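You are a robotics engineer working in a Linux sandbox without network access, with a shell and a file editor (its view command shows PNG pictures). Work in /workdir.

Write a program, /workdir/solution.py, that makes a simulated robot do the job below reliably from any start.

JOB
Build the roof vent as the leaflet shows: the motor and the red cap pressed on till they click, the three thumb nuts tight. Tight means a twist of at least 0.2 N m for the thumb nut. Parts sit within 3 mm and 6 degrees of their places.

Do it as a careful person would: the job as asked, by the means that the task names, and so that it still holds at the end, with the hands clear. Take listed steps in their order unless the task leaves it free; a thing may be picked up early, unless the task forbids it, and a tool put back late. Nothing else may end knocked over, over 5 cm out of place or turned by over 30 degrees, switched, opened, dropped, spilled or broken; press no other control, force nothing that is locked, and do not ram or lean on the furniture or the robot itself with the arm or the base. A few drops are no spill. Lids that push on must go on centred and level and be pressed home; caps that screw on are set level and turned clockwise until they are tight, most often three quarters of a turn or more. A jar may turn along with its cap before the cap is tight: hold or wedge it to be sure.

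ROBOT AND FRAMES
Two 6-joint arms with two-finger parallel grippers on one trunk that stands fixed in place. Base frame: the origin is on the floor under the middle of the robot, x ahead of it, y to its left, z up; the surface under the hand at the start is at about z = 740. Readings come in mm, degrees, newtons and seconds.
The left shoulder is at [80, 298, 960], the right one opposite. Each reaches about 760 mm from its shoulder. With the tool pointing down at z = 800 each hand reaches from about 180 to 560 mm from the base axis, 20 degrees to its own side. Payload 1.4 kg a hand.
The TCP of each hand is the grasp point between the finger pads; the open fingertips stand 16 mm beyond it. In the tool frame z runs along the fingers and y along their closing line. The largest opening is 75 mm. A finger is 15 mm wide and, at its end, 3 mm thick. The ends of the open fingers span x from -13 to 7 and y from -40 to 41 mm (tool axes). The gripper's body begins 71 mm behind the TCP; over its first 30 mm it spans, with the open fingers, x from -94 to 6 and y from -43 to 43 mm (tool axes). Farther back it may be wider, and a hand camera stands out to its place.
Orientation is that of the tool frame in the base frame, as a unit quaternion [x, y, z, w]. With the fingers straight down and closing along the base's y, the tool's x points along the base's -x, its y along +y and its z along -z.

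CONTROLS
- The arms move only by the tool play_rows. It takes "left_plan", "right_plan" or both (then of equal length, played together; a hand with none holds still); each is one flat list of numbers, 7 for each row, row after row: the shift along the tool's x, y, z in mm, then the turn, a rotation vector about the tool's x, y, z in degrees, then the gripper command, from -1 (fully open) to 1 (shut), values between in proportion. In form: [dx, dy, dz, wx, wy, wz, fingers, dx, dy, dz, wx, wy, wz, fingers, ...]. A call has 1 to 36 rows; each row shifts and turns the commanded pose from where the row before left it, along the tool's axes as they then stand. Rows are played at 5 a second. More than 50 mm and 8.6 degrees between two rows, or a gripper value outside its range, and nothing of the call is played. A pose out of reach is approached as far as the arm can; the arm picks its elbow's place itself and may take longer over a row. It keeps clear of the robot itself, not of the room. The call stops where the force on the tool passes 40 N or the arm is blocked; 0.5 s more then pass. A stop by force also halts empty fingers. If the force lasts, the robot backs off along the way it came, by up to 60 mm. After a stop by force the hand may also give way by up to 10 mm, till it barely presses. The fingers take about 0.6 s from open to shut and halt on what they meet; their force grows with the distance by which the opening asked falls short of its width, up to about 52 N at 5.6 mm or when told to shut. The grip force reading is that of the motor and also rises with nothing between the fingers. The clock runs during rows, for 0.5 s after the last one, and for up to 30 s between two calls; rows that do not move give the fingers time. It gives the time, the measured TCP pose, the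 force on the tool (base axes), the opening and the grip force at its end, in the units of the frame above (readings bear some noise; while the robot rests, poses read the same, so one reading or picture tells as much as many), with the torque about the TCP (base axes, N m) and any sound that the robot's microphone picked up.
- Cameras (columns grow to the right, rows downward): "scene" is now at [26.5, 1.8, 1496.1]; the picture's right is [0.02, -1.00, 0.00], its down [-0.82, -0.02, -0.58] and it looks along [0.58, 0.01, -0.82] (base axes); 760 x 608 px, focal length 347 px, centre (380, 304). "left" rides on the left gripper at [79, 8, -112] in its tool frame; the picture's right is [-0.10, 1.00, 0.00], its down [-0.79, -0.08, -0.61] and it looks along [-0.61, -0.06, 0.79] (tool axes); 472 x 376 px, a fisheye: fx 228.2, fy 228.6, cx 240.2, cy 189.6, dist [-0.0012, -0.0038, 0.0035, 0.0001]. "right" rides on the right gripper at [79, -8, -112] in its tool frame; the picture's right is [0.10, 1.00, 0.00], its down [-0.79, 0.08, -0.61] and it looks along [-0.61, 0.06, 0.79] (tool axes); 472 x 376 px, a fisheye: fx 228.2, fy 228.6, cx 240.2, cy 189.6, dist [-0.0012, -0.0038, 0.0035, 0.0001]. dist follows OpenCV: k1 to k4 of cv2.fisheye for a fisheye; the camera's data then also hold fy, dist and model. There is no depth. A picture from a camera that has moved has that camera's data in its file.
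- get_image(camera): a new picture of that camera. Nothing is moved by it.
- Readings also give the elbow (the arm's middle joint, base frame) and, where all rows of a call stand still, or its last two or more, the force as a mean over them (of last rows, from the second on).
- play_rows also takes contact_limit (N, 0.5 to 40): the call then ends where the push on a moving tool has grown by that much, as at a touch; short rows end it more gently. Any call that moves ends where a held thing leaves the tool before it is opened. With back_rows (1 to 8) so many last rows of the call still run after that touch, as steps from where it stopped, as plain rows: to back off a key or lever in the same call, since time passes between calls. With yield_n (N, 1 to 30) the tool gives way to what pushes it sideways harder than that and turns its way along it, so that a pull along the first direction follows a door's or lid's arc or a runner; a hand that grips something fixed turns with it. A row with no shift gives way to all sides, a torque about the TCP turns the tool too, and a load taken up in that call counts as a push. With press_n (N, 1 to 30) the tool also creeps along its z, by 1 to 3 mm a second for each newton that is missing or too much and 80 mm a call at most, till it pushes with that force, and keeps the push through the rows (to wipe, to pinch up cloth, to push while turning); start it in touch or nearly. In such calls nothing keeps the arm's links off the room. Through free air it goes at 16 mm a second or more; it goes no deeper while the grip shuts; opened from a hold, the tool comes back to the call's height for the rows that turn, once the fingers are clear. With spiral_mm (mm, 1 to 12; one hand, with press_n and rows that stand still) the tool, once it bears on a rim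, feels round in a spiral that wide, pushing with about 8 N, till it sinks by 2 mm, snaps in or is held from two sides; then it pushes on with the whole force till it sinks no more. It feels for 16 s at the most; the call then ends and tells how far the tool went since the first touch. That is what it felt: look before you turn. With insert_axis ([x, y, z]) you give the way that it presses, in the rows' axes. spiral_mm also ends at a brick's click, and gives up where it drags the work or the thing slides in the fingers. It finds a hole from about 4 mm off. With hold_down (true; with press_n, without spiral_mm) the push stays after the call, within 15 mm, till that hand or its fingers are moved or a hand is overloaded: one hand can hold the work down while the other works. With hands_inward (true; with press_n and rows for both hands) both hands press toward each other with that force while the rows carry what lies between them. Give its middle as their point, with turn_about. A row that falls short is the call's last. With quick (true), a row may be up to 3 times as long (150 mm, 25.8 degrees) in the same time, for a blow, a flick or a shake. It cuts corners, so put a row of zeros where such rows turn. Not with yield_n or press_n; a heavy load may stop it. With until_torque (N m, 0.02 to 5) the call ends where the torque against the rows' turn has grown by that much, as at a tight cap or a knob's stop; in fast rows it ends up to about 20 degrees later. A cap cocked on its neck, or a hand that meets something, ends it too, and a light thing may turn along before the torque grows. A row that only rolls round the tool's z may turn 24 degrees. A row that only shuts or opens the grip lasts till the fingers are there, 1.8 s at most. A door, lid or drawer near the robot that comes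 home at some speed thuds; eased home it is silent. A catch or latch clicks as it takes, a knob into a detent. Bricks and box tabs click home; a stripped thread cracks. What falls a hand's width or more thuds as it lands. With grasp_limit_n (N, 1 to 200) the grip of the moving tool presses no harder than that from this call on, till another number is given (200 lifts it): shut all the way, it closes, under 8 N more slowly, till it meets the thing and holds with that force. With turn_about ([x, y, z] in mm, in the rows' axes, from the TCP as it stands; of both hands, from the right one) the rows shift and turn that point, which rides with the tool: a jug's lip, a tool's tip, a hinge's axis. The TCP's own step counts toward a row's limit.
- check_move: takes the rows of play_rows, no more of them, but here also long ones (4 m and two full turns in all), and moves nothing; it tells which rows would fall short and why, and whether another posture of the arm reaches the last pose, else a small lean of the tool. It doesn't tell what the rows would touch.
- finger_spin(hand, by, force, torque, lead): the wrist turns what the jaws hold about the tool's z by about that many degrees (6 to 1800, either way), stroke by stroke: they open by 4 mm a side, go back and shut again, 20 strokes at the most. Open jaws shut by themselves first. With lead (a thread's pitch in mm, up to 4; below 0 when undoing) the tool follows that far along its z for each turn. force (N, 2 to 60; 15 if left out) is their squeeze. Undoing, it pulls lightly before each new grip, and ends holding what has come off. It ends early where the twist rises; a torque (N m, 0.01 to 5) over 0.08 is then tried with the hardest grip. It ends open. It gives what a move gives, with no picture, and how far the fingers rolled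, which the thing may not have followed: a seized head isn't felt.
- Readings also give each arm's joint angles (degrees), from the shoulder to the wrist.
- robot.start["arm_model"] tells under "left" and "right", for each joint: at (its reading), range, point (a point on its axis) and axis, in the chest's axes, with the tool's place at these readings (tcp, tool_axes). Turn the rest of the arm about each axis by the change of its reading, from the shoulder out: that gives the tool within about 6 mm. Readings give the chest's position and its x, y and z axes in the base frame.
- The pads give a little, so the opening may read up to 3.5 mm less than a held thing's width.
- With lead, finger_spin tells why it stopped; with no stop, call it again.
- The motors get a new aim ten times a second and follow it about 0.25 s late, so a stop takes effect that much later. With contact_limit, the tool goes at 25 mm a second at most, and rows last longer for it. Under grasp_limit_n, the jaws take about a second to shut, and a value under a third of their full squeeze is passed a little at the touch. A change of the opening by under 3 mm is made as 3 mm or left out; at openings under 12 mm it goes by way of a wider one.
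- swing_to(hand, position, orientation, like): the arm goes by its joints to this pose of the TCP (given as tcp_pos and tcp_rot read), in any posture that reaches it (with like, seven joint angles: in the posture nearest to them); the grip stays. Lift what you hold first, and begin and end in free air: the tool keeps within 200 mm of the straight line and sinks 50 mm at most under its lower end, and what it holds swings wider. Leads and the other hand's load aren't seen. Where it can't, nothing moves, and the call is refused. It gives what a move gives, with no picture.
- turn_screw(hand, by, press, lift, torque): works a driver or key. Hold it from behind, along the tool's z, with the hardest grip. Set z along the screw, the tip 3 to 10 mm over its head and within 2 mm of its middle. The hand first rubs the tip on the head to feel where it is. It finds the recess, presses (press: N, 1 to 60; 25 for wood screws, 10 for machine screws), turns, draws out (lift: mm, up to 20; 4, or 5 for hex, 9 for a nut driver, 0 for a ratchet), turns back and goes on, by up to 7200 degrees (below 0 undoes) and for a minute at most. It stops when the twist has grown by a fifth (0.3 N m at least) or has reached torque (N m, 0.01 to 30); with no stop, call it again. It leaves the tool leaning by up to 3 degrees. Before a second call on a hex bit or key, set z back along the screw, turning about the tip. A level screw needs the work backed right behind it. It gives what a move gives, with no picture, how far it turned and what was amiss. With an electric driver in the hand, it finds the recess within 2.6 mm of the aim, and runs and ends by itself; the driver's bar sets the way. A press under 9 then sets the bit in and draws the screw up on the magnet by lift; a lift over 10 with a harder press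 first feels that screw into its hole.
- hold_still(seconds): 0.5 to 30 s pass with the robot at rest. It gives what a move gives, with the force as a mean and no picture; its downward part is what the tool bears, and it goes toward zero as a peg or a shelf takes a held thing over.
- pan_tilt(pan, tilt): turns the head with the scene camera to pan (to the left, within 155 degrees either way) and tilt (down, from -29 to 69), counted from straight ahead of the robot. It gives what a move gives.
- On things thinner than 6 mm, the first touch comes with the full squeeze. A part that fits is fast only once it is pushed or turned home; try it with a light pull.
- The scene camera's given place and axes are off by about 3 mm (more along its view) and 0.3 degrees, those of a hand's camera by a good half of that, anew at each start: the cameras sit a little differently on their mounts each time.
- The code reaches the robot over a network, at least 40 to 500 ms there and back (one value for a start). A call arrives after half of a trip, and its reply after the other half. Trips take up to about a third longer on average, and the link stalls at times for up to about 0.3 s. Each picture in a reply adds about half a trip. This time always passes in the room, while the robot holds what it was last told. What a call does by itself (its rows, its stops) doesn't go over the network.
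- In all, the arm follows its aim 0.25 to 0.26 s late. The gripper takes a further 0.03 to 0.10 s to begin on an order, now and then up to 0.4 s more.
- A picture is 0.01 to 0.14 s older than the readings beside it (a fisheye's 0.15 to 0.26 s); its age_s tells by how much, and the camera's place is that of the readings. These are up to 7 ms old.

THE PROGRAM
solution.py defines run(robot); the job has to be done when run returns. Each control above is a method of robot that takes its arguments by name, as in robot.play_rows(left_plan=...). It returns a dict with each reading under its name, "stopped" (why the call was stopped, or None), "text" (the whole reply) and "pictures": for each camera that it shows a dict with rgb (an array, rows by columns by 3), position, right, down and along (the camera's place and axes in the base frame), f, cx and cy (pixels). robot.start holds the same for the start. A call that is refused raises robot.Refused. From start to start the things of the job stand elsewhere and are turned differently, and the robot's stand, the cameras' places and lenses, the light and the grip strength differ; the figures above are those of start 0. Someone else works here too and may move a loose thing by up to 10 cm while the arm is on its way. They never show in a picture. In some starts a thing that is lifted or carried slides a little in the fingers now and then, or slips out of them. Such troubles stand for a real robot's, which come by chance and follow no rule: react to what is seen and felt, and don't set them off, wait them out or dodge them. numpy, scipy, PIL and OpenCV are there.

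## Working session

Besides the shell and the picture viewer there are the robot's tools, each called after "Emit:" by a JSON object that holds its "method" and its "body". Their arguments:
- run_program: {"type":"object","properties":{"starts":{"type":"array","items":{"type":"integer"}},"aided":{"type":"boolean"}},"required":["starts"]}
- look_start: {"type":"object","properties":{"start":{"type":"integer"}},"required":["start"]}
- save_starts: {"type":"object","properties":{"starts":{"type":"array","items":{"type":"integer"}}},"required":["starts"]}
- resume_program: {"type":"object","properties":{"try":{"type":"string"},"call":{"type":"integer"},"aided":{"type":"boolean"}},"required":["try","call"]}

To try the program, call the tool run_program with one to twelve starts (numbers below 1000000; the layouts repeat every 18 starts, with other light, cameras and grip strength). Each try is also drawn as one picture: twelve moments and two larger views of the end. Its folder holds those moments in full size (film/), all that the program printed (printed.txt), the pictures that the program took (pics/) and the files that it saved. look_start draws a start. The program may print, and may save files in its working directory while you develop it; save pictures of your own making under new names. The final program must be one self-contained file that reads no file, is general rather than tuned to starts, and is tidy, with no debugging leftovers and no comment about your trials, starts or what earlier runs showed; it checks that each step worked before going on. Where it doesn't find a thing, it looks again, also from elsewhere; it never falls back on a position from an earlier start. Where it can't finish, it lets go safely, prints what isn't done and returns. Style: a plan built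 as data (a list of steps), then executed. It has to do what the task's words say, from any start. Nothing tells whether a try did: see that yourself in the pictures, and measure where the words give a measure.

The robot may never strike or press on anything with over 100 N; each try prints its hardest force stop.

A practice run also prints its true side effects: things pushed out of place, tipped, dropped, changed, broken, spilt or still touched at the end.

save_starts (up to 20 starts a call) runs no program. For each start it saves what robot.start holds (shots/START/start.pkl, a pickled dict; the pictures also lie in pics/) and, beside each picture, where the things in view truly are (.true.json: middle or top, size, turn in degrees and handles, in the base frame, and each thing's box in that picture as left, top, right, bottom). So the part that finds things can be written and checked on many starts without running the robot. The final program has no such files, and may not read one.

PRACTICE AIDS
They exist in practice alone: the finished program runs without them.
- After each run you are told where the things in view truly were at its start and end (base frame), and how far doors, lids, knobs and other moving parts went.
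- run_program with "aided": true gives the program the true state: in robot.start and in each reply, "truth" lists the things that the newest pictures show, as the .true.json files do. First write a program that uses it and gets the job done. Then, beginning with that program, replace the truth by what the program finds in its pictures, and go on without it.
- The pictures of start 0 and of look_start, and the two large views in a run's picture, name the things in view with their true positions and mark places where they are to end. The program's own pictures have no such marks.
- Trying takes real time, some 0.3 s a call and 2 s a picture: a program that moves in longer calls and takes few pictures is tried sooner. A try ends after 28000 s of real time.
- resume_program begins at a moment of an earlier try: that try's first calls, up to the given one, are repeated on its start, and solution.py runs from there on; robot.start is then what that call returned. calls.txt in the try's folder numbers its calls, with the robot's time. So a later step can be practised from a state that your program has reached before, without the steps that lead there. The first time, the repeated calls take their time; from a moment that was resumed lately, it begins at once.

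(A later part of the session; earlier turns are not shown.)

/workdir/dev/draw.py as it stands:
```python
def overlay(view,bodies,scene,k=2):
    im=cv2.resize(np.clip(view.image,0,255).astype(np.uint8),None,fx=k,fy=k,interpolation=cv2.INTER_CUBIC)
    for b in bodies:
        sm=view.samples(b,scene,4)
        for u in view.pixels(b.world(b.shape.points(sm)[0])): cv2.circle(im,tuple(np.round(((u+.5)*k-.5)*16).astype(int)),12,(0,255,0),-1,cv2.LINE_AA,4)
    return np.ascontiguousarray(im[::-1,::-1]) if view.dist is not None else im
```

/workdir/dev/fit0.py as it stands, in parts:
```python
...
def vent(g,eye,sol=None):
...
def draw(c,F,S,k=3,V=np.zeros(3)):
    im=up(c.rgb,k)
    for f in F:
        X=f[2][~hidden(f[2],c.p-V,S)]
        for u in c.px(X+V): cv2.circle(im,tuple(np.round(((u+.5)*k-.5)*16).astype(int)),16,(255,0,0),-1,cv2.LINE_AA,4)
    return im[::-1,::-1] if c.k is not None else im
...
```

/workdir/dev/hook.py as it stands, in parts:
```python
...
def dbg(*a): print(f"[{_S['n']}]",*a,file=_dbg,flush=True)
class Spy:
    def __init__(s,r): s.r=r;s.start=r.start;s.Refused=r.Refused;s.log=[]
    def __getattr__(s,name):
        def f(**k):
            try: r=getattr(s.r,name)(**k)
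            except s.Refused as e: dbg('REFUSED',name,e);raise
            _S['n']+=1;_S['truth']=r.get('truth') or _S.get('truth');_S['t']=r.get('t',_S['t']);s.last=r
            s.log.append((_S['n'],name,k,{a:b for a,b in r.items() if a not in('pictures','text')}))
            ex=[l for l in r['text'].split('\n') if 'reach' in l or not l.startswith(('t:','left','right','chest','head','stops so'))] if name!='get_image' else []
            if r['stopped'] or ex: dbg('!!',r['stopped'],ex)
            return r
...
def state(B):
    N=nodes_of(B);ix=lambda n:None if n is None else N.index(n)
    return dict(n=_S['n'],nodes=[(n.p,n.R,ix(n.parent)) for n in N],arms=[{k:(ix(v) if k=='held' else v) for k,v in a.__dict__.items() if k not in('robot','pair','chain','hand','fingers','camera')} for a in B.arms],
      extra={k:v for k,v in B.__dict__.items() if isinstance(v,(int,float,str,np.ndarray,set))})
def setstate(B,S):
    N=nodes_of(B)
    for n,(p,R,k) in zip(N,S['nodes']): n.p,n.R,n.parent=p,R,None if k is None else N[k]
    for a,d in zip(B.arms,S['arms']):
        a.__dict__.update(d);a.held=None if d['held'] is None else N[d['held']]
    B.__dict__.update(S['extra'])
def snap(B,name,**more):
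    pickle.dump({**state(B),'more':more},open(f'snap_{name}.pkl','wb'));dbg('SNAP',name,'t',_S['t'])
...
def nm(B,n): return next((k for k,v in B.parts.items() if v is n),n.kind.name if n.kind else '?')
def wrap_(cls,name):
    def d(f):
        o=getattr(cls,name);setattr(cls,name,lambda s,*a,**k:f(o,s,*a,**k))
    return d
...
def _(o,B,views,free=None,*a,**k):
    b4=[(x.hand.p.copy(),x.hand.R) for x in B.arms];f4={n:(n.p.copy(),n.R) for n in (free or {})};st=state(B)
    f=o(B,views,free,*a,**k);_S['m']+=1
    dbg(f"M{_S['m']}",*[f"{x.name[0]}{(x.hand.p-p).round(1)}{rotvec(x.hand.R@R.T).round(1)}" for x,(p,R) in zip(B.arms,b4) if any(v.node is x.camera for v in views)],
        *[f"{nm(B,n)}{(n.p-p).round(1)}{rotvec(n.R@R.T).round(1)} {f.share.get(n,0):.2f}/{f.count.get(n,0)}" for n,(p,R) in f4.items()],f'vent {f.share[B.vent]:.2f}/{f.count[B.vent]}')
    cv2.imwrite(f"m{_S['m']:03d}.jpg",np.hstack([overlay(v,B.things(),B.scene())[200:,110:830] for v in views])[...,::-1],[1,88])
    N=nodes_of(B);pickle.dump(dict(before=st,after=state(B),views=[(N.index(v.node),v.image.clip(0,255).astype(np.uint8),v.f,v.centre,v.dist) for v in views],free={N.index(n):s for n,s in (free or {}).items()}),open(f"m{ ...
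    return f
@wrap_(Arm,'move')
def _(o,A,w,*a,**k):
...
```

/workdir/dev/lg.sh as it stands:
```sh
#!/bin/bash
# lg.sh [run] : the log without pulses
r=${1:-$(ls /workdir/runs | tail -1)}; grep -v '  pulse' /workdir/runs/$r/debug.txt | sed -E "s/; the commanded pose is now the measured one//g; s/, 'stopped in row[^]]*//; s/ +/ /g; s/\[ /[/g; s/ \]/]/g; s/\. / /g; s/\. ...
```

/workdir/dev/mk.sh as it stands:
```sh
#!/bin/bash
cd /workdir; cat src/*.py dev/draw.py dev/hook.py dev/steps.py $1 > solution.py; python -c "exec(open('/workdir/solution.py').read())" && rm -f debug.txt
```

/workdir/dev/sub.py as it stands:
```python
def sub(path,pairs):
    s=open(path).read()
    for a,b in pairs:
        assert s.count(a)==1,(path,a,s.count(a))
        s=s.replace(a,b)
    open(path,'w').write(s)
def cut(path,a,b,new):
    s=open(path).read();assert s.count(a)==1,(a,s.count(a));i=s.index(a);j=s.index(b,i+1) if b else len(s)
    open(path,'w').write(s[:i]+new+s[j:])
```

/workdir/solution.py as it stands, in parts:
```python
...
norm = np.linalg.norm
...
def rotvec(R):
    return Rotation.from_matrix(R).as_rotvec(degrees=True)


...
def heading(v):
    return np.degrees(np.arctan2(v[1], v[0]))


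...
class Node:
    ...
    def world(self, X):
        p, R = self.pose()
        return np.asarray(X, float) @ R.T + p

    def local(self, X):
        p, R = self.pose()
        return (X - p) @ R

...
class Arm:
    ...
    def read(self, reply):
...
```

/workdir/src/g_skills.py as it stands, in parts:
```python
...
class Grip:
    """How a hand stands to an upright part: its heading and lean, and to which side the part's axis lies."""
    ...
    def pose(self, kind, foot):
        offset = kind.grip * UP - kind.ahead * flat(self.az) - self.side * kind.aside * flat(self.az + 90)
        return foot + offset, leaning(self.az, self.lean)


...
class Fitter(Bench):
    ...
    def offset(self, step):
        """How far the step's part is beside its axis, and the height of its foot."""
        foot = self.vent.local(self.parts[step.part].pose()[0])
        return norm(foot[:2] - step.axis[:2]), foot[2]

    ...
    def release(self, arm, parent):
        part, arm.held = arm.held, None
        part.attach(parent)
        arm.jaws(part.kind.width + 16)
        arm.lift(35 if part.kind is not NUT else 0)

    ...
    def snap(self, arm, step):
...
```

```bash
cd /workdir && sed -i 's/arm.jaws(part.kind.width + 16)/arm.jaws(part.kind.width + 12)/' src/g_skills.py && python - <<'E'
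exec(open('dev/sub.py').read())
s=open('dev/hook.py').read()
a=s.index("@wrap_(Arm,'move')")
s=s[:a]+'''def F(A): return np.round(_S['last'].get(A.name+'_contact_force',[0])).astype(int)
@wrap_(Arm,'move')
def _(o,A,w,*a,**k):
    q0=A.q;r=o(A,w,*a,**k);dbg('  move',A.name[0],'to',A.pose(w[-1])[0].round(0),'err',(A.hand.p-A.pose(w[-1])[0]).round(1),'eq',(A.q-w[-1]).round(1),'F',F(A),'gap',A.gap);return r
@wrap_(Arm,'pulse')
def _(o,A,c,*a,**k):
    q0=A.q;r=o(A,c,*a,**k);dbg('  pulse',c.round(2),(A.q-q0).round(2));return r
@wrap_(Arm,'trim')
def _(o,A,p,R,at=None,*a,**k):
    l=A.hand.local(A.hand.p if at is None else at);n=_S['n'];r=o(A,p,R,at,*a,**k)
    if _S['n']>n: dbg('  trim',r,_S['n']-n,(A.hand.world(l)-p-R@l).round(1),rotvec(A.hand.R@R.T).round(1))
    return r
@wrap_(Arm,'jaws')
def _(o,A,*a,**k):
    r=o(A,*a,**k);dbg('jaws',a,'gap',A.gap,'grip',_S['last'][A.name+'_grip_force'],'F',F(A));return r
@wrap_(Arm,'play')
def _(o,A,*a,**k):
    r=o(A,*a,**k)
    if 'until_torque' in k: L=_S['last'];dbg('STROKE',r and r[:20],'gap',A.gap,'grip',L[A.name+'_grip_force'],'T',L[A.name+'_torque'][2],'F',F(A),'z',round(A.hand.p[2]-740,1),'nut',round(_S['B'].parts[_S['step'].part].p[2],1),tru(_S['B'],_S['step']),'t',_S['t'])
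    return r
for nme in ('dip','wiggle','push'):
    @wrap_(Arm,nme)
    def _(o,A,*a,nme=nme,**k):
        r=o(A,*a,**k);show(_S['B'],A,nme+str(np.round(a,1)));return r
for nme in ('align','lower','slide','thread','present'):
    @wrap_(Fitter,nme)
    def _(o,B,A,*a,nme=nme,**k):
        r=o(B,A,*a,**k);show(B,A,nme);return r
@wrap_(Fitter,'sight')
def _(o,B,A):
    g=B.grasp;r=o(B,A)
    if g is not B.grasp: dbg('SLID',(B.grasp[0]-g[0]).round(1),rotvec(B.grasp[1]@g[1].T).round(1))
    show(B,A,'sight');return r
@wrap_(Fitter,'inspect')
def _(o,B,A,st):
    try: o(B,A,st)
    finally: dbg('INSPECT',st.part,np.round(B.offset(st),1),'seat',st.seat,tru(B,st))
@wrap_(Fitter,'choose_grips')
def _(o,B,*a,**k):
    r=o(B,*a,**k);dbg('grips',[(round(g.az),g.lean,g.side) for g in r]);return r
@wrap_(Bench,'survey')
def _(o,B,things,*a,**k):
    _S['B']=B;r=o(B,things,*a,**k);dbg('SURVEY',*[f'{nm(B,t)} {t.p[:2].round()} {round(heading(t.R[:,0]))} {s:.2f};' for t,s in zip(things,r)]);return r
@wrap_(Fitter,'carry_out')
def _(o,B,st):
    _S['B']=B;_S['step']=st;dbg('STEP',st.part);snap(B,st.part.replace(' ',''));return o(B,st)
@wrap_(Fitter,'recover')
def _(o,B,st,*a):
    dbg('RECOVER',st.part,repr(a[0]),[f.name for f in traceback.extract_tb(a[0].__traceback__) if f.name not in('_','<lambda>')]);snap(B,f"rec{_S['n']}",trouble=(type(a[0]).__name__,str(a[0])),step=st.part);return o(B,st,*a)
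def guarded(f):
    def run(robot):
        R=Spy(robot);t=time.time()
        try: f(R)
        except Exception: dbg(traceback.format_exc());print(traceback.format_exc()[-400:])
        dbg('END robot t',_S['t'],'real',round(time.time()-t),'cpu',round(time.process_time()));pickle.dump(R.log,open('calls.pkl','wb'))
    return run
def tru(B,st):
    name=st.part.split()[0];c=B.parts[st.part].pose()[0]
    T=sorted([t for t in _S.get('truth') or [] if name in t['name']],key=lambda t:norm(t['centre'][:2]-c[:2]))
    return 'TRUE '+' '.join(f"{np.array(t['centre'])-[0,0,740]} y{t['yaw']:.0f} t{t['tilt']} f{t['foot_top_z'][0]-740:.0f}" for t in T[:1])
def show(B,A,t):
    m=A.held
    if m is not None: dbg(t,'foot',(B.vent.local(m.pose()[0])-_S['step'].axis).round(1),'ax',m.pose()[1][:2,2],'F',F(A),'gap',A.gap,tru(B,_S['step']) if t=='sight' else '')
_seen={}
def changes(T):
    for name in {t['name'] for t in T}:
        for t in [t for t in T if t['name']==name]:
            old=_seen.setdefault(name,[]);c=np.array(t['centre'])
            if not any(norm(c-o)<4 for o in old):
                old.append(c);B=_S['B']
                if B and not any(a.held is not None and norm(a.hand.p-c)<90 for a in B.arms) and not (abs(c[:2]-B.vent.p[:2]).max()<95): dbg('SEEN',name,c,'yaw',t['yaw'],'tilt',t['tilt'])
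'''
s=s.replace("_S['n']+=1;","_S['n']+=1;_S['last']=r if 'left_tcp_pos' in r else _S.get('last');changes(r.get('truth') or []);")
s=s.replace("s.log=[]","s.log=[];changes(r.start.get('truth') or [])")
s=s.replace("if r['stopped'] or ex: dbg('!!',r['stopped'],ex)","if (r['stopped'] or ex) and 'torque grew' not in str(r['stopped']): dbg('!!',name,r['stopped'],[e for e in ex if e!=r['stopped']])")
s=s.replace("if isinstance(v,(int,float,str,np.ndarray,set))}","if isinstance(v,(int,float,str,np.ndarray,set)) or k=='grasp'},goal=B.goal and B.goal.__dict__,source=B.source and (B.source[0],ix(B.source[1]),*B.source[2:])")
s=s.replace("    B.__dict__.update(S['extra'])\n","    B.__dict__.update(S['extra']);B.goal=S.get('goal') and Grip(**S['goal']);so=S.get('source');B.source=so and (so[0],None if so[1] is None else N[so[1]],*so[2:])\n")
s=s.replace("""f'vent {f.share[B.vent]:.2f}/{f.count[B.vent]}')""","""f'vent {f.share[B.vent]:.2f}/{f.count[B.vent]}',*[f'part {f.share[m]:.2f}/{f.count[m]}' for m in ([B.parts[_S['step'].part]] if 'step' in _S else []) if m not in f4])""")
open('dev/hook.py','w').write(s)
open('dev/mk.sh','w').write('''#!/bin/bash
cd /workdir; cat src/*.py dev/draw.py dev/hook.py $1 > solution.py; python -c "exec(open('/workdir/solution.py').read())" && rm -f debug.txt
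''')
open('dev/full.py','w').write('run=guarded(run)\n')
open('dev/lg.sh','w').write('''#!/bin/bash
r=${1:-$(ls /workdir/runs | tail -1)}; grep -vE "${2:-^\\[[0-9]+\\]   }" /workdir/runs/$r/debug.txt | sed -E "s/; the commanded pose is now the measured one//g; s/ +/ /g; s/\\[ /[/g; s/ \\]/]/g; s/\\. / /g; s/\\.\\]/]/g"
''')
E
dev/mk.sh dev/full.py; df -h /workdir | tail -1; du -sh runs/017_start0
```

```text
/dev/vda        252G  2.0G   80G   3% /
40M	runs/017_start0
```

Emit:
{"method": "run_program", "body": {"starts": [100,101,102,103,104,105,106,107,108,109,110,111], "aided": true}}

```text
start 100: the program ran to its end; ended at 482 s after 247 calls; force stops 0; side effects: none; picture: runs/024_start100/film.png
truly, at the start (base frame, mm): fan wheel middle [728.0, 182.0, 752.0], turned -97.0 degrees; fly screen middle [751.0, 363.0, 764.0], turned -102.0 degrees; vent dome middle [588.0, -280.0, 768.0], turned -109.0 degrees; spacer sleeve middle [486.0, 291.0, 777.0], turned -111.0 degrees; spacer sleeve middle [468.0, 245.0, 777.0], turned -111.0 degrees; spacer sleeve middle [450.0, 198.0, 777.0], turned -111.0 degrees; fan motor middle [501.0, 341.0, 786.0], turned -111.0 degrees; shaft cap middle [449.0, 361.0, 761.0], turned -111.0 degrees; thumb nut middle [434.0, 311.0, 759.0], turned -111.0 degrees; thumb nut middle [416.0, 265.0, 759.0], turned -111.0 degrees; thumb nut middle [398.0, 218.0, 759.0], turned -111.0 degrees; parts board middle [451.0, 278.0, 752.0], turned -111.0 degrees
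truly, at the end (base frame, mm): fan wheel middle [580.0, 0.0, 814.0], turned -120.0 degrees; fly screen middle [578.0, 0.0, 820.0], turned -148.0 degrees; vent dome middle [588.0, -280.0, 768.0], turned -109.0 degrees; spacer sleeve middle [491.0, 268.0, 758.0], turned 94.0 degrees; spacer sleeve middle [540.0, 67.0, 821.0], turned -165.0 degrees; spacer sleeve middle [657.0, 0.0, 821.0], turned -124.0 degrees; fan motor middle [579.0, 0.0, 796.0], turned 168.0 degrees; shaft cap middle [579.0, 0.0, 835.0], turned -150.0 degrees; thumb nut middle [434.0, 312.0, 759.0], turned -111.0 degrees; thumb nut middle [415.0, 265.0, 759.0], turned -111.0 degrees; thumb nut middle [397.0, 218.0, 759.0], turned -111.0 degrees; parts board middle [450.0, 278.0, 752.0], turned -111.0 degrees
sleeve 2: the left arm cannot reach there; trying again
sleeve 2: the left arm cannot reach there; trying again
sleeve 2: the left arm cannot reach there; trying again
Stopped: the left arm cannot reach there. Not done: sleeve 2, dome, nut 0, nut 1, nut 2.

start 101: the program ran to its end; ended at 584 s after 248 calls; force stops 0; side effects: none; picture: runs/024_start101/film.png
truly, at the start (base frame, mm): fan wheel middle [641.0, 197.0, 752.0], turned -88.0 degrees; fly screen middle [728.0, 356.0, 764.0], turned -77.0 degrees; vent dome middle [555.0, -261.0, 768.0], turned -63.0 degrees; spacer sleeve middle [460.0, 270.0, 777.0], turned -111.0 degrees; spacer sleeve middle [442.0, 223.0, 777.0], turned -111.0 degrees; spacer sleeve middle [424.0, 177.0, 777.0], turned -111.0 degrees; fan motor middle [475.0, 320.0, 786.0], turned -111.0 degrees; shaft cap middle [423.0, 340.0, 761.0], turned -111.0 degrees; thumb nut middle [408.0, 290.0, 759.0], turned -111.0 degrees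; thumb nut middle [390.0, 244.0, 759.0], turned -111.0 degrees; thumb nut middle [371.0, 197.0, 759.0], turned -111.0 degrees; parts board middle [425.0, 257.0, 752.0], turned -111.0 degrees
truly, at the end (base frame, mm): fan wheel middle [579.0, 1.0, 814.0], turned -100.0 degrees; fly screen middle [580.0, 1.0, 820.0], turned -119.0 degrees; vent dome middle [555.0, -261.0, 768.0], turned -63.0 degrees; spacer sleeve middle [540.0, -67.0, 821.0], turned -150.0 degrees; spacer sleeve middle [540.0, 66.0, 821.0], turned -167.0 degrees; spacer sleeve middle [656.0, 0.0, 821.0], turned -121.0 degrees; fan motor middle [579.0, 0.0, 796.0], turned -119.0 degrees; shaft cap middle [579.0, 0.0, 835.0], turned -147.0 degrees; thumb nut middle [407.0, 290.0, 759.0], turned -111.0 degrees; thumb nut middle [389.0, 244.0, 759.0], turned -111.0 degrees; thumb nut middle [370.0, 197.0, 759.0], turned -111.0 degrees; parts board middle [424.0, 257.0, 752.0], turned -111.0 degrees
sleeve 2: the sleeve is not home; trying again
sleeve 2: the sleeve is not home; trying again
sleeve 2: the sleeve is not home; trying again
Stopped: the sleeve is not home. Not done: sleeve 2, dome, nut 0, nut 1, nut 2.

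start 102: the program ran to its end; ended at 975 s after 613 calls; force stops 0; side effects: none; picture: runs/024_start102/film.png
truly, at the start (base frame, mm): fan wheel middle [552.0, 223.0, 752.0], turned -102.0 degrees; fly screen middle [785.0, 353.0, 764.0], turned -78.0 degrees; vent dome middle [549.0, -275.0, 768.0], turned -60.0 degrees; spacer sleeve middle [425.0, 289.0, 777.0], turned -79.0 degrees; spacer sleeve middle [435.0, 240.0, 777.0], turned -79.0 degrees; spacer sleeve middle [445.0, 190.0, 777.0], turned -79.0 degrees; fan motor middle [411.0, 339.0, 786.0], turned -79.0 degrees; shaft cap middle [356.0, 328.0, 761.0], turned -79.0 degrees; thumb nut middle [370.0, 278.0, 759.0], turned -79.0 degrees; thumb nut middle [380.0, 229.0, 759.0], turned -79.0 degrees; thumb nut middle [390.0, 180.0, 759.0], turned -79.0 degrees; parts board middle [402.0, 259.0, 752.0], turned -79.0 degrees
truly, at the end (base frame, mm): fly screen middle [581.0, 2.0, 820.0], turned -112.0 degrees; vent dome middle [580.0, 0.0, 854.0], turned -90.0 degrees; spacer sleeve middle [540.0, -66.0, 821.0], turned -119.0 degrees; spacer sleeve middle [540.0, 67.0, 821.0], turned -157.0 degrees; thumb nut middle [370.0, 278.0, 759.0], turned -79.0 degrees; thumb nut middle [380.0, 229.0, 759.0], turned -79.0 degrees; thumb nut middle [389.0, 180.0, 759.0], turned -79.0 degrees; parts board middle [402.0, 259.0, 752.0], turned -79.0 degrees
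screen: the fly screen does not go in; trying again
screen: the fly screen does not go in; trying again
screen: the fly screen does not go in; trying again
sleeve 0: the sleeve is not home; trying again
nut 0: the thumb nut is not where it was; trying again
nut 0: the thumb nut is not where it was; trying again
nut 0: the thumb nut is not where it was; trying again
Stopped: the thumb nut is not where it was. Not done: nut 0, nut 1, nut 2.

start 103: the program ran to its end; ended at 444 s after 201 calls; force stops 0; side effects: none; picture: runs/024_start103/film.png
truly, at the start (base frame, mm): fan wheel middle [620.0, 295.0, 752.0], turned -83.0 degrees; fly screen middle [707.0, 477.0, 764.0], turned -94.0 degrees; vent dome middle [538.0, -199.0, 768.0], turned -68.0 degrees; spacer sleeve middle [436.0, 270.0, 777.0], turned -125.0 degrees; spacer sleeve middle [407.0, 229.0, 777.0], turned -125.0 degrees; spacer sleeve middle [378.0, 188.0, 777.0], turned -125.0 degrees; fan motor middle [462.0, 315.0, 786.0], turned -125.0 degrees; shaft cap middle [416.0, 347.0, 761.0], turned -125.0 degrees; thumb nut middle [390.0, 302.0, 759.0], turned -125.0 degrees; thumb nut middle [361.0, 261.0, 759.0], turned -125.0 degrees; thumb nut middle [332.0, 220.0, 759.0], turned -125.0 degrees; parts board middle [398.0, 265.0, 752.0], turned -125.0 degrees
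truly, at the end (base frame, mm): fan wheel middle [579.0, 100.0, 814.0], turned -88.0 degrees; fly screen middle [580.0, 100.0, 820.0], turned -129.0 degrees; vent dome middle [538.0, -199.0, 768.0], turned -68.0 degrees; spacer sleeve middle [435.0, 270.0, 777.0], turned -125.0 degrees; spacer sleeve middle [407.0, 229.0, 777.0], turned -125.0 degrees; spacer sleeve middle [656.0, 100.0, 821.0], turned -131.0 degrees; fan motor middle [579.0, 100.0, 796.0], turned 164.0 degrees; shaft cap middle [579.0, 100.0, 835.0], turned -154.0 degrees; thumb nut middle [390.0, 302.0, 759.0], turned -125.0 degrees; thumb nut middle [361.0, 261.0, 759.0], turned -125.0 degrees; thumb nut middle [332.0, 220.0, 759.0], turned -125.0 degrees; parts board middle [398.0, 265.0, 752.0], turned -125.0 degrees
wheel: the fan wheel is not where it was; trying again
cap: the red cap is not where it was; trying again
sleeve 0: the sleeve is not home; trying again
sleeve 0: the sleeve is not home; trying again
sleeve 0: the sleeve is not where it was; trying again
Stopped: the sleeve is not where it was. Not done: sleeve 0, sleeve 1, sleeve 2, dome, nut 0, nut 1, nut 2.

start 104: the program ran to its end; ended at 376 s after 179 calls; force stops 0; side effects: none; picture: runs/024_start104/film.png
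truly, at the start (base frame, mm): fan wheel middle [650.0, 228.0, 752.0], turned -102.0 degrees; fly screen middle [686.0, 380.0, 764.0], turned -96.0 degrees; vent dome middle [566.0, -233.0, 768.0], turned -54.0 degrees; spacer sleeve middle [535.0, 301.0, 777.0], turned -98.0 degrees; spacer sleeve middle [529.0, 252.0, 777.0], turned -98.0 degrees; spacer sleeve middle [522.0, 202.0, 777.0], turned -98.0 degrees; fan motor middle [538.0, 353.0, 786.0], turned -98.0 degrees; shaft cap middle [482.0, 361.0, 761.0], turned -98.0 degrees; thumb nut middle [480.0, 309.0, 759.0], turned -98.0 degrees; thumb nut middle [473.0, 259.0, 759.0], turned -98.0 degrees; thumb nut middle [466.0, 210.0, 759.0], turned -98.0 degrees; parts board middle [504.0, 280.0, 752.0], turned -98.0 degrees
truly, at the end (base frame, mm): fan wheel middle [579.0, 0.0, 814.0], turned -125.0 degrees; fly screen middle [580.0, 0.0, 820.0], turned -131.0 degrees; vent dome middle [566.0, -233.0, 768.0], turned -54.0 degrees; spacer sleeve middle [535.0, 300.0, 777.0], turned -98.0 degrees; spacer sleeve middle [528.0, 251.0, 777.0], turned -98.0 degrees; spacer sleeve middle [734.0, -31.0, 746.0], turned -142.0 degrees; fan motor middle [579.0, 0.0, 796.0], turned -88.0 degrees; shaft cap middle [579.0, 0.0, 835.0], turned -139.0 degrees; thumb nut middle [480.0, 308.0, 759.0], turned -98.0 degrees; thumb nut middle [473.0, 259.0, 759.0], turned -98.0 degrees; thumb nut middle [466.0, 209.0, 759.0], turned -98.0 degrees; parts board middle [504.0, 279.0, 752.0], turned -98.0 degrees
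cap: the red cap is not where it was; trying again
sleeve 0: the sleeve is not home; trying again
sleeve 0: the sleeve is not where it was; trying again
sleeve 0: the sleeve is not where it was; trying again
Stopped: the sleeve is not where it was. Not done: sleeve 0, sleeve 1, sleeve 2, dome, nut 0, nut 1, nut 2.

start 105: the program ran to its end; ended at 468 s after 243 calls; force stops 0; side effects: none; picture: runs/024_start105/film.png
truly, at the start (base frame, mm): fan wheel middle [640.0, 209.0, 752.0], turned -101.0 degrees; fly screen middle [662.0, 379.0, 764.0], turned -82.0 degrees; vent dome middle [507.0, -246.0, 768.0], turned -105.0 degrees; spacer sleeve middle [480.0, 305.0, 777.0], turned -75.0 degrees; spacer sleeve middle [493.0, 256.0, 777.0], turned -75.0 degrees; spacer sleeve middle [507.0, 208.0, 777.0], turned -75.0 degrees; fan motor middle [463.0, 354.0, 786.0], turned -75.0 degrees; shaft cap middle [409.0, 339.0, 761.0], turned -75.0 degrees; thumb nut middle [426.0, 290.0, 759.0], turned -75.0 degrees; thumb nut middle [439.0, 242.0, 759.0], turned -75.0 degrees; thumb nut middle [453.0, 193.0, 759.0], turned -75.0 degrees; parts board middle [460.0, 273.0, 752.0], turned -75.0 degrees
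truly, at the end (base frame, mm): fan wheel middle [579.0, 1.0, 814.0], turned -101.0 degrees; fly screen middle [580.0, -1.0, 820.0], turned -130.0 degrees; vent dome middle [507.0, -246.0, 768.0], turned -105.0 degrees; spacer sleeve middle [487.0, 281.0, 758.0], turned 91.0 degrees; spacer sleeve middle [541.0, 67.0, 821.0], turned -155.0 degrees; spacer sleeve middle [656.0, 0.0, 821.0], turned -111.0 degrees; fan motor middle [579.0, 0.0, 796.0], turned -112.0 degrees; shaft cap middle [579.0, 0.0, 835.0], turned -110.0 degrees; thumb nut middle [426.0, 290.0, 759.0], turned -75.0 degrees; thumb nut middle [439.0, 242.0, 759.0], turned -75.0 degrees; thumb nut middle [453.0, 193.0, 759.0], turned -75.0 degrees; parts board middle [460.0, 273.0, 752.0], turned -75.0 degrees
screen: the fly screen is not where it was; trying again
sleeve 2: the left arm cannot reach there; trying again
sleeve 2: the left arm cannot reach there; trying again
sleeve 2: the left arm cannot reach there; trying again
Stopped: the left arm cannot reach there. Not done: sleeve 2, dome, nut 0, nut 1, nut 2.

start 106: the program ran to its end; ended at 655 s after 288 calls; force stops 0; side effects: none; picture: runs/024_start106/film.png
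truly, at the start (base frame, mm): fan wheel middle [678.0, 180.0, 752.0], turned -101.0 degrees; fly screen middle [740.0, 376.0, 764.0], turned -98.0 degrees; vent dome middle [516.0, -308.0, 768.0], turned -84.0 degrees; spacer sleeve middle [493.0, 218.0, 777.0], turned -121.0 degrees; spacer sleeve middle [467.0, 175.0, 777.0], turned -121.0 degrees; spacer sleeve middle [441.0, 132.0, 777.0], turned -121.0 degrees; fan motor middle [516.0, 264.0, 786.0], turned -121.0 degrees; shaft cap middle [468.0, 293.0, 761.0], turned -121.0 degrees; thumb nut middle [444.0, 246.0, 759.0], turned -121.0 degrees; thumb nut middle [419.0, 203.0, 759.0], turned -121.0 degrees; thumb nut middle [393.0, 160.0, 759.0], turned -121.0 degrees; parts board middle [456.0, 210.0, 752.0], turned -121.0 degrees
truly, at the end (base frame, mm): fly screen middle [580.0, 1.0, 820.0], turned -149.0 degrees; vent dome middle [578.0, 0.0, 854.0], turned -90.0 degrees; spacer sleeve middle [541.0, -66.0, 821.0], turned -166.0 degrees; thumb nut middle [444.0, 246.0, 759.0], turned -121.0 degrees; thumb nut middle [418.0, 203.0, 759.0], turned -121.0 degrees; thumb nut middle [656.0, 0.0, 863.0], turned -154.0 degrees; parts board middle [455.0, 210.0, 752.0], turned -121.0 degrees
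nut 0: the left arm cannot reach there; trying again
nut 0: the thumb nut is not where it was; trying again
nut 0: the left arm was stopped (stopped in row 29 (left hand): the arm was blocked; the commanded pose is now the measured one); trying again
Stopped: the thumb nut is not where it was. Not done: nut 0, nut 1, nut 2.

start 107: the program ran to its end; ended at 438 s after 208 calls; force stops 0; side effects: none; picture: runs/024_start107/film.png
truly, at the start (base frame, mm): fan wheel middle [673.0, 218.0, 752.0], turned -120.0 degrees; fly screen middle [705.0, 378.0, 764.0], turned -103.0 degrees; vent dome middle [526.0, -303.0, 768.0], turned -88.0 degrees; spacer sleeve middle [493.0, 305.0, 777.0], turned -76.0 degrees; spacer sleeve middle [505.0, 256.0, 777.0], turned -76.0 degrees; spacer sleeve middle [517.0, 208.0, 777.0], turned -76.0 degrees; fan motor middle [477.0, 354.0, 786.0], turned -76.0 degrees; shaft cap middle [423.0, 341.0, 761.0], turned -76.0 degrees; thumb nut middle [439.0, 291.0, 759.0], turned -76.0 degrees; thumb nut middle [451.0, 243.0, 759.0], turned -76.0 degrees; thumb nut middle [463.0, 194.0, 759.0], turned -76.0 degrees; parts board middle [472.0, 274.0, 752.0], turned -76.0 degrees
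truly, at the end (base frame, mm): fan wheel middle [579.0, 1.0, 814.0], turned -122.0 degrees; fly screen middle [580.0, 0.0, 820.0], turned -144.0 degrees; vent dome middle [526.0, -303.0, 768.0], turned -88.0 degrees; spacer sleeve middle [496.0, 293.0, 758.0], turned -73.0 degrees; spacer sleeve middle [541.0, 67.0, 821.0], turned -145.0 degrees; spacer sleeve middle [656.0, 1.0, 821.0], turned -128.0 degrees; fan motor middle [579.0, 0.0, 796.0], turned -114.0 degrees; shaft cap middle [579.0, 0.0, 835.0], turned -112.0 degrees; thumb nut middle [437.0, 291.0, 759.0], turned -76.0 degrees; thumb nut middle [449.0, 243.0, 759.0], turned -76.0 degrees; thumb nut middle [462.0, 194.0, 759.0], turned -76.0 degrees; parts board middle [470.0, 274.0, 752.0], turned -76.0 degrees
screen: the jaws missed the fly screen; trying again
sleeve 2: the left arm cannot reach there; trying again
sleeve 2: the left arm cannot reach there; trying again
sleeve 2: the left arm cannot reach there; trying again
Stopped: the left arm cannot reach there. Not done: sleeve 2, dome, nut 0, nut 1, nut 2.

start 108: the program ran to its end; ended at 369 s after 160 calls; force stops 0; side effects: none; picture: runs/024_start108/film.png
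truly, at the start (base frame, mm): fan wheel middle [627.0, 190.0, 752.0], turned -73.0 degrees; fly screen middle [667.0, 398.0, 764.0], turned -61.0 degrees; vent dome middle [560.0, -235.0, 768.0], turned -93.0 degrees; spacer sleeve middle [479.0, 293.0, 777.0], turned -80.0 degrees; spacer sleeve middle [487.0, 244.0, 777.0], turned -80.0 degrees; spacer sleeve middle [496.0, 195.0, 777.0], turned -80.0 degrees; fan motor middle [466.0, 344.0, 786.0], turned -80.0 degrees; shaft cap middle [411.0, 335.0, 761.0], turned -80.0 degrees; thumb nut middle [424.0, 284.0, 759.0], turned -80.0 degrees; thumb nut middle [432.0, 235.0, 759.0], turned -80.0 degrees; thumb nut middle [441.0, 185.0, 759.0], turned -80.0 degrees; parts board middle [456.0, 264.0, 752.0], turned -80.0 degrees
truly, at the end (base frame, mm): fan wheel middle [579.0, 1.0, 814.0], turned -60.0 degrees; fly screen middle [672.0, 402.0, 764.0], turned -57.0 degrees; vent dome middle [560.0, -235.0, 768.0], turned -93.0 degrees; spacer sleeve middle [479.0, 293.0, 777.0], turned -80.0 degrees; spacer sleeve middle [487.0, 244.0, 777.0], turned -80.0 degrees; spacer sleeve middle [496.0, 195.0, 777.0], turned -80.0 degrees; fan motor middle [579.0, 0.0, 796.0], turned -116.0 degrees; shaft cap middle [579.0, 0.0, 835.0], turned -117.0 degrees; thumb nut middle [424.0, 284.0, 759.0], turned -80.0 degrees; thumb nut middle [432.0, 235.0, 759.0], turned -80.0 degrees; thumb nut middle [441.0, 185.0, 759.0], turned -80.0 degrees; parts board middle [456.0, 264.0, 752.0], turned -80.0 degrees
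screen: the jaws missed the fly screen; trying again
screen: the jaws missed the fly screen; trying again
screen: the jaws missed the fly screen; trying again
Stopped: the jaws missed the fly screen. Not done: screen, sleeve 0, sleeve 1, sleeve 2, dome, nut 0, nut 1, nut 2.

start 109: the program ran to its end; ended at 581 s after 306 calls; force stops 0; side effects: none; picture: runs/024_start109/film.png
truly, at the start (base frame, mm): fan wheel middle [665.0, 218.0, 752.0], turned -97.0 degrees; fly screen middle [686.0, 395.0, 764.0], turned -65.0 degrees; vent dome middle [583.0, -308.0, 768.0], turned -98.0 degrees; spacer sleeve middle [525.0, 264.0, 777.0], turned -93.0 degrees; spacer sleeve middle [523.0, 214.0, 777.0], turned -93.0 degrees; spacer sleeve middle [520.0, 164.0, 777.0], turned -93.0 degrees; fan motor middle [524.0, 316.0, 786.0], turned -93.0 degrees; shaft cap middle [468.0, 319.0, 761.0], turned -93.0 degrees; thumb nut middle [469.0, 267.0, 759.0], turned -93.0 degrees; thumb nut middle [467.0, 217.0, 759.0], turned -93.0 degrees; thumb nut middle [464.0, 167.0, 759.0], turned -93.0 degrees; parts board middle [496.0, 240.0, 752.0], turned -93.0 degrees
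truly, at the end (base frame, mm): fly screen middle [580.0, 1.0, 820.0], turned -101.0 degrees; vent dome middle [580.0, 0.0, 854.0], turned -90.0 degrees; spacer sleeve middle [540.0, -67.0, 821.0], turned -123.0 degrees; thumb nut middle [468.0, 267.0, 759.0], turned -93.0 degrees; thumb nut middle [465.0, 217.0, 759.0], turned -93.0 degrees; thumb nut middle [463.0, 167.0, 759.0], turned -93.0 degrees; parts board middle [494.0, 241.0, 752.0], turned -93.0 degrees
nut 0: the thumb nut is not where it was; trying again
nut 0: the thumb nut is not where it was; trying again
nut 0: the left arm cannot reach there; trying again
Stopped: the left arm cannot reach there. Not done: nut 0, nut 1, nut 2.

start 110: the program ran to its end; ended at 971 s after 525 calls; force stops 0; side effects: none; picture: runs/024_start110/film.png
truly, at the start (base frame, mm): fan wheel middle [639.0, 223.0, 752.0], turned -90.0 degrees; fly screen middle [631.0, 372.0, 764.0], turned -77.0 degrees; vent dome middle [504.0, -244.0, 768.0], turned -72.0 degrees; spacer sleeve middle [509.0, 304.0, 777.0], turned -92.0 degrees; spacer sleeve middle [507.0, 254.0, 777.0], turned -92.0 degrees; spacer sleeve middle [506.0, 204.0, 777.0], turned -92.0 degrees; fan motor middle [507.0, 356.0, 786.0], turned -92.0 degrees; shaft cap middle [451.0, 358.0, 761.0], turned -92.0 degrees; thumb nut middle [453.0, 306.0, 759.0], turned -92.0 degrees; thumb nut middle [451.0, 256.0, 759.0], turned -92.0 degrees; thumb nut middle [450.0, 206.0, 759.0], turned -92.0 degrees; parts board middle [480.0, 280.0, 752.0], turned -92.0 degrees
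truly, at the end (base frame, mm): fan wheel middle [580.0, 1.0, 814.0], turned -142.0 degrees; fly screen middle [580.0, 0.0, 820.0], turned -129.0 degrees; vent dome middle [579.0, -1.0, 854.0], turned -90.0 degrees; spacer sleeve middle [541.0, -67.0, 821.0], turned -156.0 degrees; thumb nut middle [452.0, 306.0, 759.0], turned -92.0 degrees; thumb nut middle [450.0, 257.0, 759.0], turned -91.0 degrees; thumb nut middle [449.0, 206.0, 759.0], turned -92.0 degrees; parts board middle [479.0, 280.0, 752.0], turned -92.0 degrees
sleeve 2: the sleeve does not go in; trying again
sleeve 2: the sleeve does not go in; trying again
nut 0: the thumb nut is not where it was; trying again
nut 0: the thumb nut is not where it was; trying again
nut 0: the thumb nut is not where it was; trying again
Stopped: the thumb nut is not where it was. Not done: nut 0, nut 1, nut 2.

start 111: the program ran to its end; ended at 461 s after 239 calls; force stops 0; side effects: none; picture: runs/024_start111/film.png
truly, at the start (base frame, mm): fan wheel middle [667.0, 209.0, 752.0], turned -80.0 degrees; fly screen middle [611.0, 363.0, 764.0], turned -78.0 degrees; vent dome middle [561.0, -284.0, 768.0], turned -88.0 degrees; spacer sleeve middle [494.0, 260.0, 777.0], turned -89.0 degrees; spacer sleeve middle [494.0, 210.0, 777.0], turned -89.0 degrees; spacer sleeve middle [495.0, 160.0, 777.0], turned -89.0 degrees; fan motor middle [489.0, 312.0, 786.0], turned -89.0 degrees; shaft cap middle [433.0, 311.0, 761.0], turned -89.0 degrees; thumb nut middle [438.0, 260.0, 759.0], turned -89.0 degrees; thumb nut middle [438.0, 210.0, 759.0], turned -89.0 degrees; thumb nut middle [439.0, 160.0, 759.0], turned -89.0 degrees; parts board middle [466.0, 235.0, 752.0], turned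 -89.0 degrees
truly, at the end (base frame, mm): fan wheel middle [579.0, 1.0, 814.0], turned -75.0 degrees; fly screen middle [579.0, 1.0, 820.0], turned -100.0 degrees; vent dome middle [561.0, -284.0, 768.0], turned -88.0 degrees; spacer sleeve middle [472.0, 262.0, 777.0], turned -87.0 degrees; spacer sleeve middle [540.0, 67.0, 821.0], turned -150.0 degrees; spacer sleeve middle [656.0, 0.0, 821.0], turned -107.0 degrees; fan motor middle [579.0, 0.0, 796.0], turned -112.0 degrees; shaft cap middle [579.0, 0.0, 835.0], turned -122.0 degrees; thumb nut middle [438.0, 260.0, 759.0], turned -89.0 degrees; thumb nut middle [438.0, 210.0, 759.0], turned -89.0 degrees; thumb nut middle [439.0, 160.0, 759.0], turned -89.0 degrees; parts board middle [466.0, 235.0, 752.0], turned -89.0 degrees
sleeve 2: the left arm cannot reach there; trying again
sleeve 2: the left arm cannot reach there; trying again
sleeve 2: the left arm cannot reach there; trying again
Stopped: the left arm cannot reach there. Not done: sleeve 2, dome, nut 0, nut 1, nut 2.
```

```bash
cd /workdir; for s in $(seq 100 111); do echo -n "$s: "; dev/lg.sh 024_start$s | grep INSPECT | sed -E 's/.*INSPECT (.*) seat [0-9.]+ TRUE.* t([0-9]+) f([0-9]+)/\1t\2f\3;/; s/sleeve /s/' | tr '\n' ' '; echo; done; dev/lg.sh 024_start100 '  pulse' | sed -n '/STEP sleeve 2/,$p' | cut -c1-210 | head -30
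```

```text
100: motor [0.6 15.2]t0f14; wheel [0.4 62.2]t0f62; cap [0.3 86]t0f86; screen [0.6 55.6]t0f56; s0 [1 52.8]t0f56; s1 [0.3 55.8]t0f56; 
101: motor [0.5 15]t0f14; wheel [0.3 61.9]t0f62; cap [0.1 86.2]t0f86; screen [0.9 55.9]t0f56; s0 [0.1 53.3]t0f56; s1 [0.6 55.9]t0f56; s2 [0.5 66.3]t0f56; s2 [0.5 69.2]t0f56; s2 [0.5 66.8]t0f56; s2 [0.3 72.1]t0f56; 
102: motor [0.6 15.3]t0f14; wheel [0.6 61.8]t0f62; cap [0.4 86.2]t0f86; screen [2.2 56]t0f56; s0 [0.6 69.4]t0f56; s0 [0.8 56]t0f56; s1 [0.1 55.9]t0f56; s2 [0.8 56]t0f56; dome [0.6 85.9]t0f86; 
103: motor [0.4 15.4]t0f14; wheel [0.3 61.8]t0f62; cap [0 86.2]t0f86; screen [1.3 55.8]t0f56; s0 [0.2 62.7]t0f56; s0 [0.2 82.1]t0f56; 
104: motor [0.5 15.1]t0f14; wheel [0.2 62]t0f62; cap [0.1 86.3]t0f86; screen [0.9 56.1]t0f56; [162] INSPECT s0 [0.8 68.8] seat 55 TRUE [734 -31 6] y-142 t90 f-3 
105: motor [0.4 15.6]t0f14; wheel [0 62.1]t0f62; cap [0.2 86.3]t0f86; screen [1.6 55.9]t0f56; s0 [0.7 52.2]t0f56; s1 [0.3 55.7]t0f56; 
106: motor [0.7 15.7]t0f14; wheel [0.5 61.9]t0f62; cap [0.3 86.4]t0f86; screen [1.1 56]t0f56; s0 [0.6 55.7]t0f56; s1 [0.2 55.7]t0f56; s2 [0.3 55.9]t0f56; dome [0.7 85.9]t0f86; 
107: motor [0.3 15.1]t0f14; wheel [0.5 62.1]t0f62; cap [0.2 86.2]t0f86; screen [1.2 56]t0f56; s0 [0.1 53]t0f56; s1 [0.4 55.7]t0f56; 
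108: motor [0.1 15.5]t0f14; wheel [0.3 61.9]t0f62; cap [0.2 86.2]t0f86; 
109: motor [0.5 14.9]t0f14; wheel [0.5 61.9]t0f62; cap [0.2 86.1]t0f86; screen [0.9 55.9]t0f56; s0 [0.2 57.1]t0f56; s1 [0.4 56.2]t0f56; s2 [0.7 55.9]t0f56; dome [0.6 86]t0f86; 
110: motor [0.4 14.9]t0f14; wheel [0.1 61.8]t0f62; cap [0.3 85.9]t0f86; screen [1 56]t0f56; s0 [0.4 55.6]t0f56; s1 [0.3 56.2]t0f56; s2 [0.7 56.7]t0f56; dome [1.2 86]t0f86; 
111: motor [0.3 15]t0f14; wheel [0.2 61.9]t0f62; cap [0.2 86.3]t0f86; screen [0.8 55.7]t0f56; s0 [0.1 53.5]t0f56; s1 [0.4 55.7]t0f56; 
[220] STEP sleeve 2
[220] SNAP sleeve2 t 414.3
[220] grips [(-2, 40, 1), (-38, 40, 1)]
[221] move l to [457 288 900] err [2.1 0.1 0.1] eq [-0.2 0.3 -0.2 -0.3 -0.5 -0.2] F [2 1 0] gap 74.5
[222] M49 l[-0 -1.4 0.3][-0.4 -0 -0.1] sleeve 2[0.1 -0 -0][0 0.1 0] 1.00/43 vent 0.87/141
[222] grips [(-2, 40, 1), (-38, 40, 1)]
[223] move l to [473 283 826] err [-0.5 1.1 -0.3] eq [-0.3 -0 0.1 0 -0.3 -0.1] F [0 -1 0] gap 74.5
[224] M50 l[0.4 -0 0.5][-0 -0.1 0] sleeve 2[0 -0.2 0.1][-0.1 -0.1 0] 0.98/60 vent 0.84/123
[225] move l to [482 283 799] err [1.3 0.3 -1.1] eq [-0 0.4 -0.2 -0.3 0 -0.2] F [1 0 -1] gap 39.6
[226] M51 l[0.1 -0.1 0.1][-0 -0 -0] sleeve 2[0.1 -0.2 0.1][-0 -0 0] 0.90/64 vent 0.88/124
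[228] trim True 2 [-0.6 0 0.6] [-0.3 0.4 -0.2]
[229] jaws (0, 40, 7) gap 12.4 grip 36.2 F [0 0 0]
[230] move l to [482 283 821] err [1.8 -0 0.5] eq [-0 0.3 -0.6 0.5 0 -0] F [1 0 0] gap 12.4
[231] move r to [241 -450 1000] err [0.5 1.1 -0.4] eq [0.4 0 0.1 -0 0.1 0.3] F [0 0 0] gap 75.0
[232] move l to [537 -74 919] err [-1.5 1 2.4] eq [-0 -1.1 1.6 -0.8 -0.1 0.4] F [-2 2 -1] gap 12.2
[233] move r to [434 -198 942] err [1.7 -0.8 0.8] eq [-0.2 0.2 -0.4 0.2 -0.1 -0.3] F [0 1 1] gap 75.0
[235] M52 l[0.4 0.2 -0.7][0.4 -0.3 -0.2] r[0.1 0.3 1.5][0.2 -0.1 -0.1] sleeve 2[0.3 0.5 -0.1][-0.3 1 0.1] 0.49/28 vent 0.85/317
[235] SLID [-16.2 0 10.1] [0 -20 -0]
[235] sight foot [14.3 -9.6 138.7] ax [-0.27 0.2] F [-1 1 -1] gap 12.2 TRUE [541 -65 161] y-148 t0 f136
[235] present foot [14.3 -9.6 138.7] ax [-0.27 0.2] F [-1 1 -1] gap 12.2 
[235] RECOVER sleeve 2 Trouble('the left arm cannot reach there') ['carry_out', 'install', 'enter', 'align', 'go', 'line', 'path']
[235] SNAP rec235 t 451.1
[236] move l to [536 -73 946] err [1.2 0.4 -1.1] eq [-0.1 0.4 -0.4 0.1 -0.1 -0.1] F [3 -3 2] gap 12.2
[236] RECOVER sleeve 2 Trouble('the left arm cannot reach there') ['carry_out', 'install', 'present', 'travel', 'route', 'line', 'path']
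[236] SNAP rec236 t 455.0
[237] move l to [537 -73 970] err [0.2 0.4 -2.2] eq [-0.1 -0.3 1 -0.6 -0 -0] F [2 -2 1] gap 12.2
[237] RECOVER sleeve 2 Trouble('the left arm cannot reach there') ['carry_out', 'install', 'present', 'travel', 'route', 'line', 'path']
[237] SNAP rec237 t 457.7
[238] jaws (75,) gap 75.0 grip 0.1 F [0 1 -1]
[239] move r to [240 -450 1000] err [1.9 -0.3 -1.5] eq [0.2 0.3 0 -0.4 -0 0.1] F [1 -1 0] gap 75.0
```

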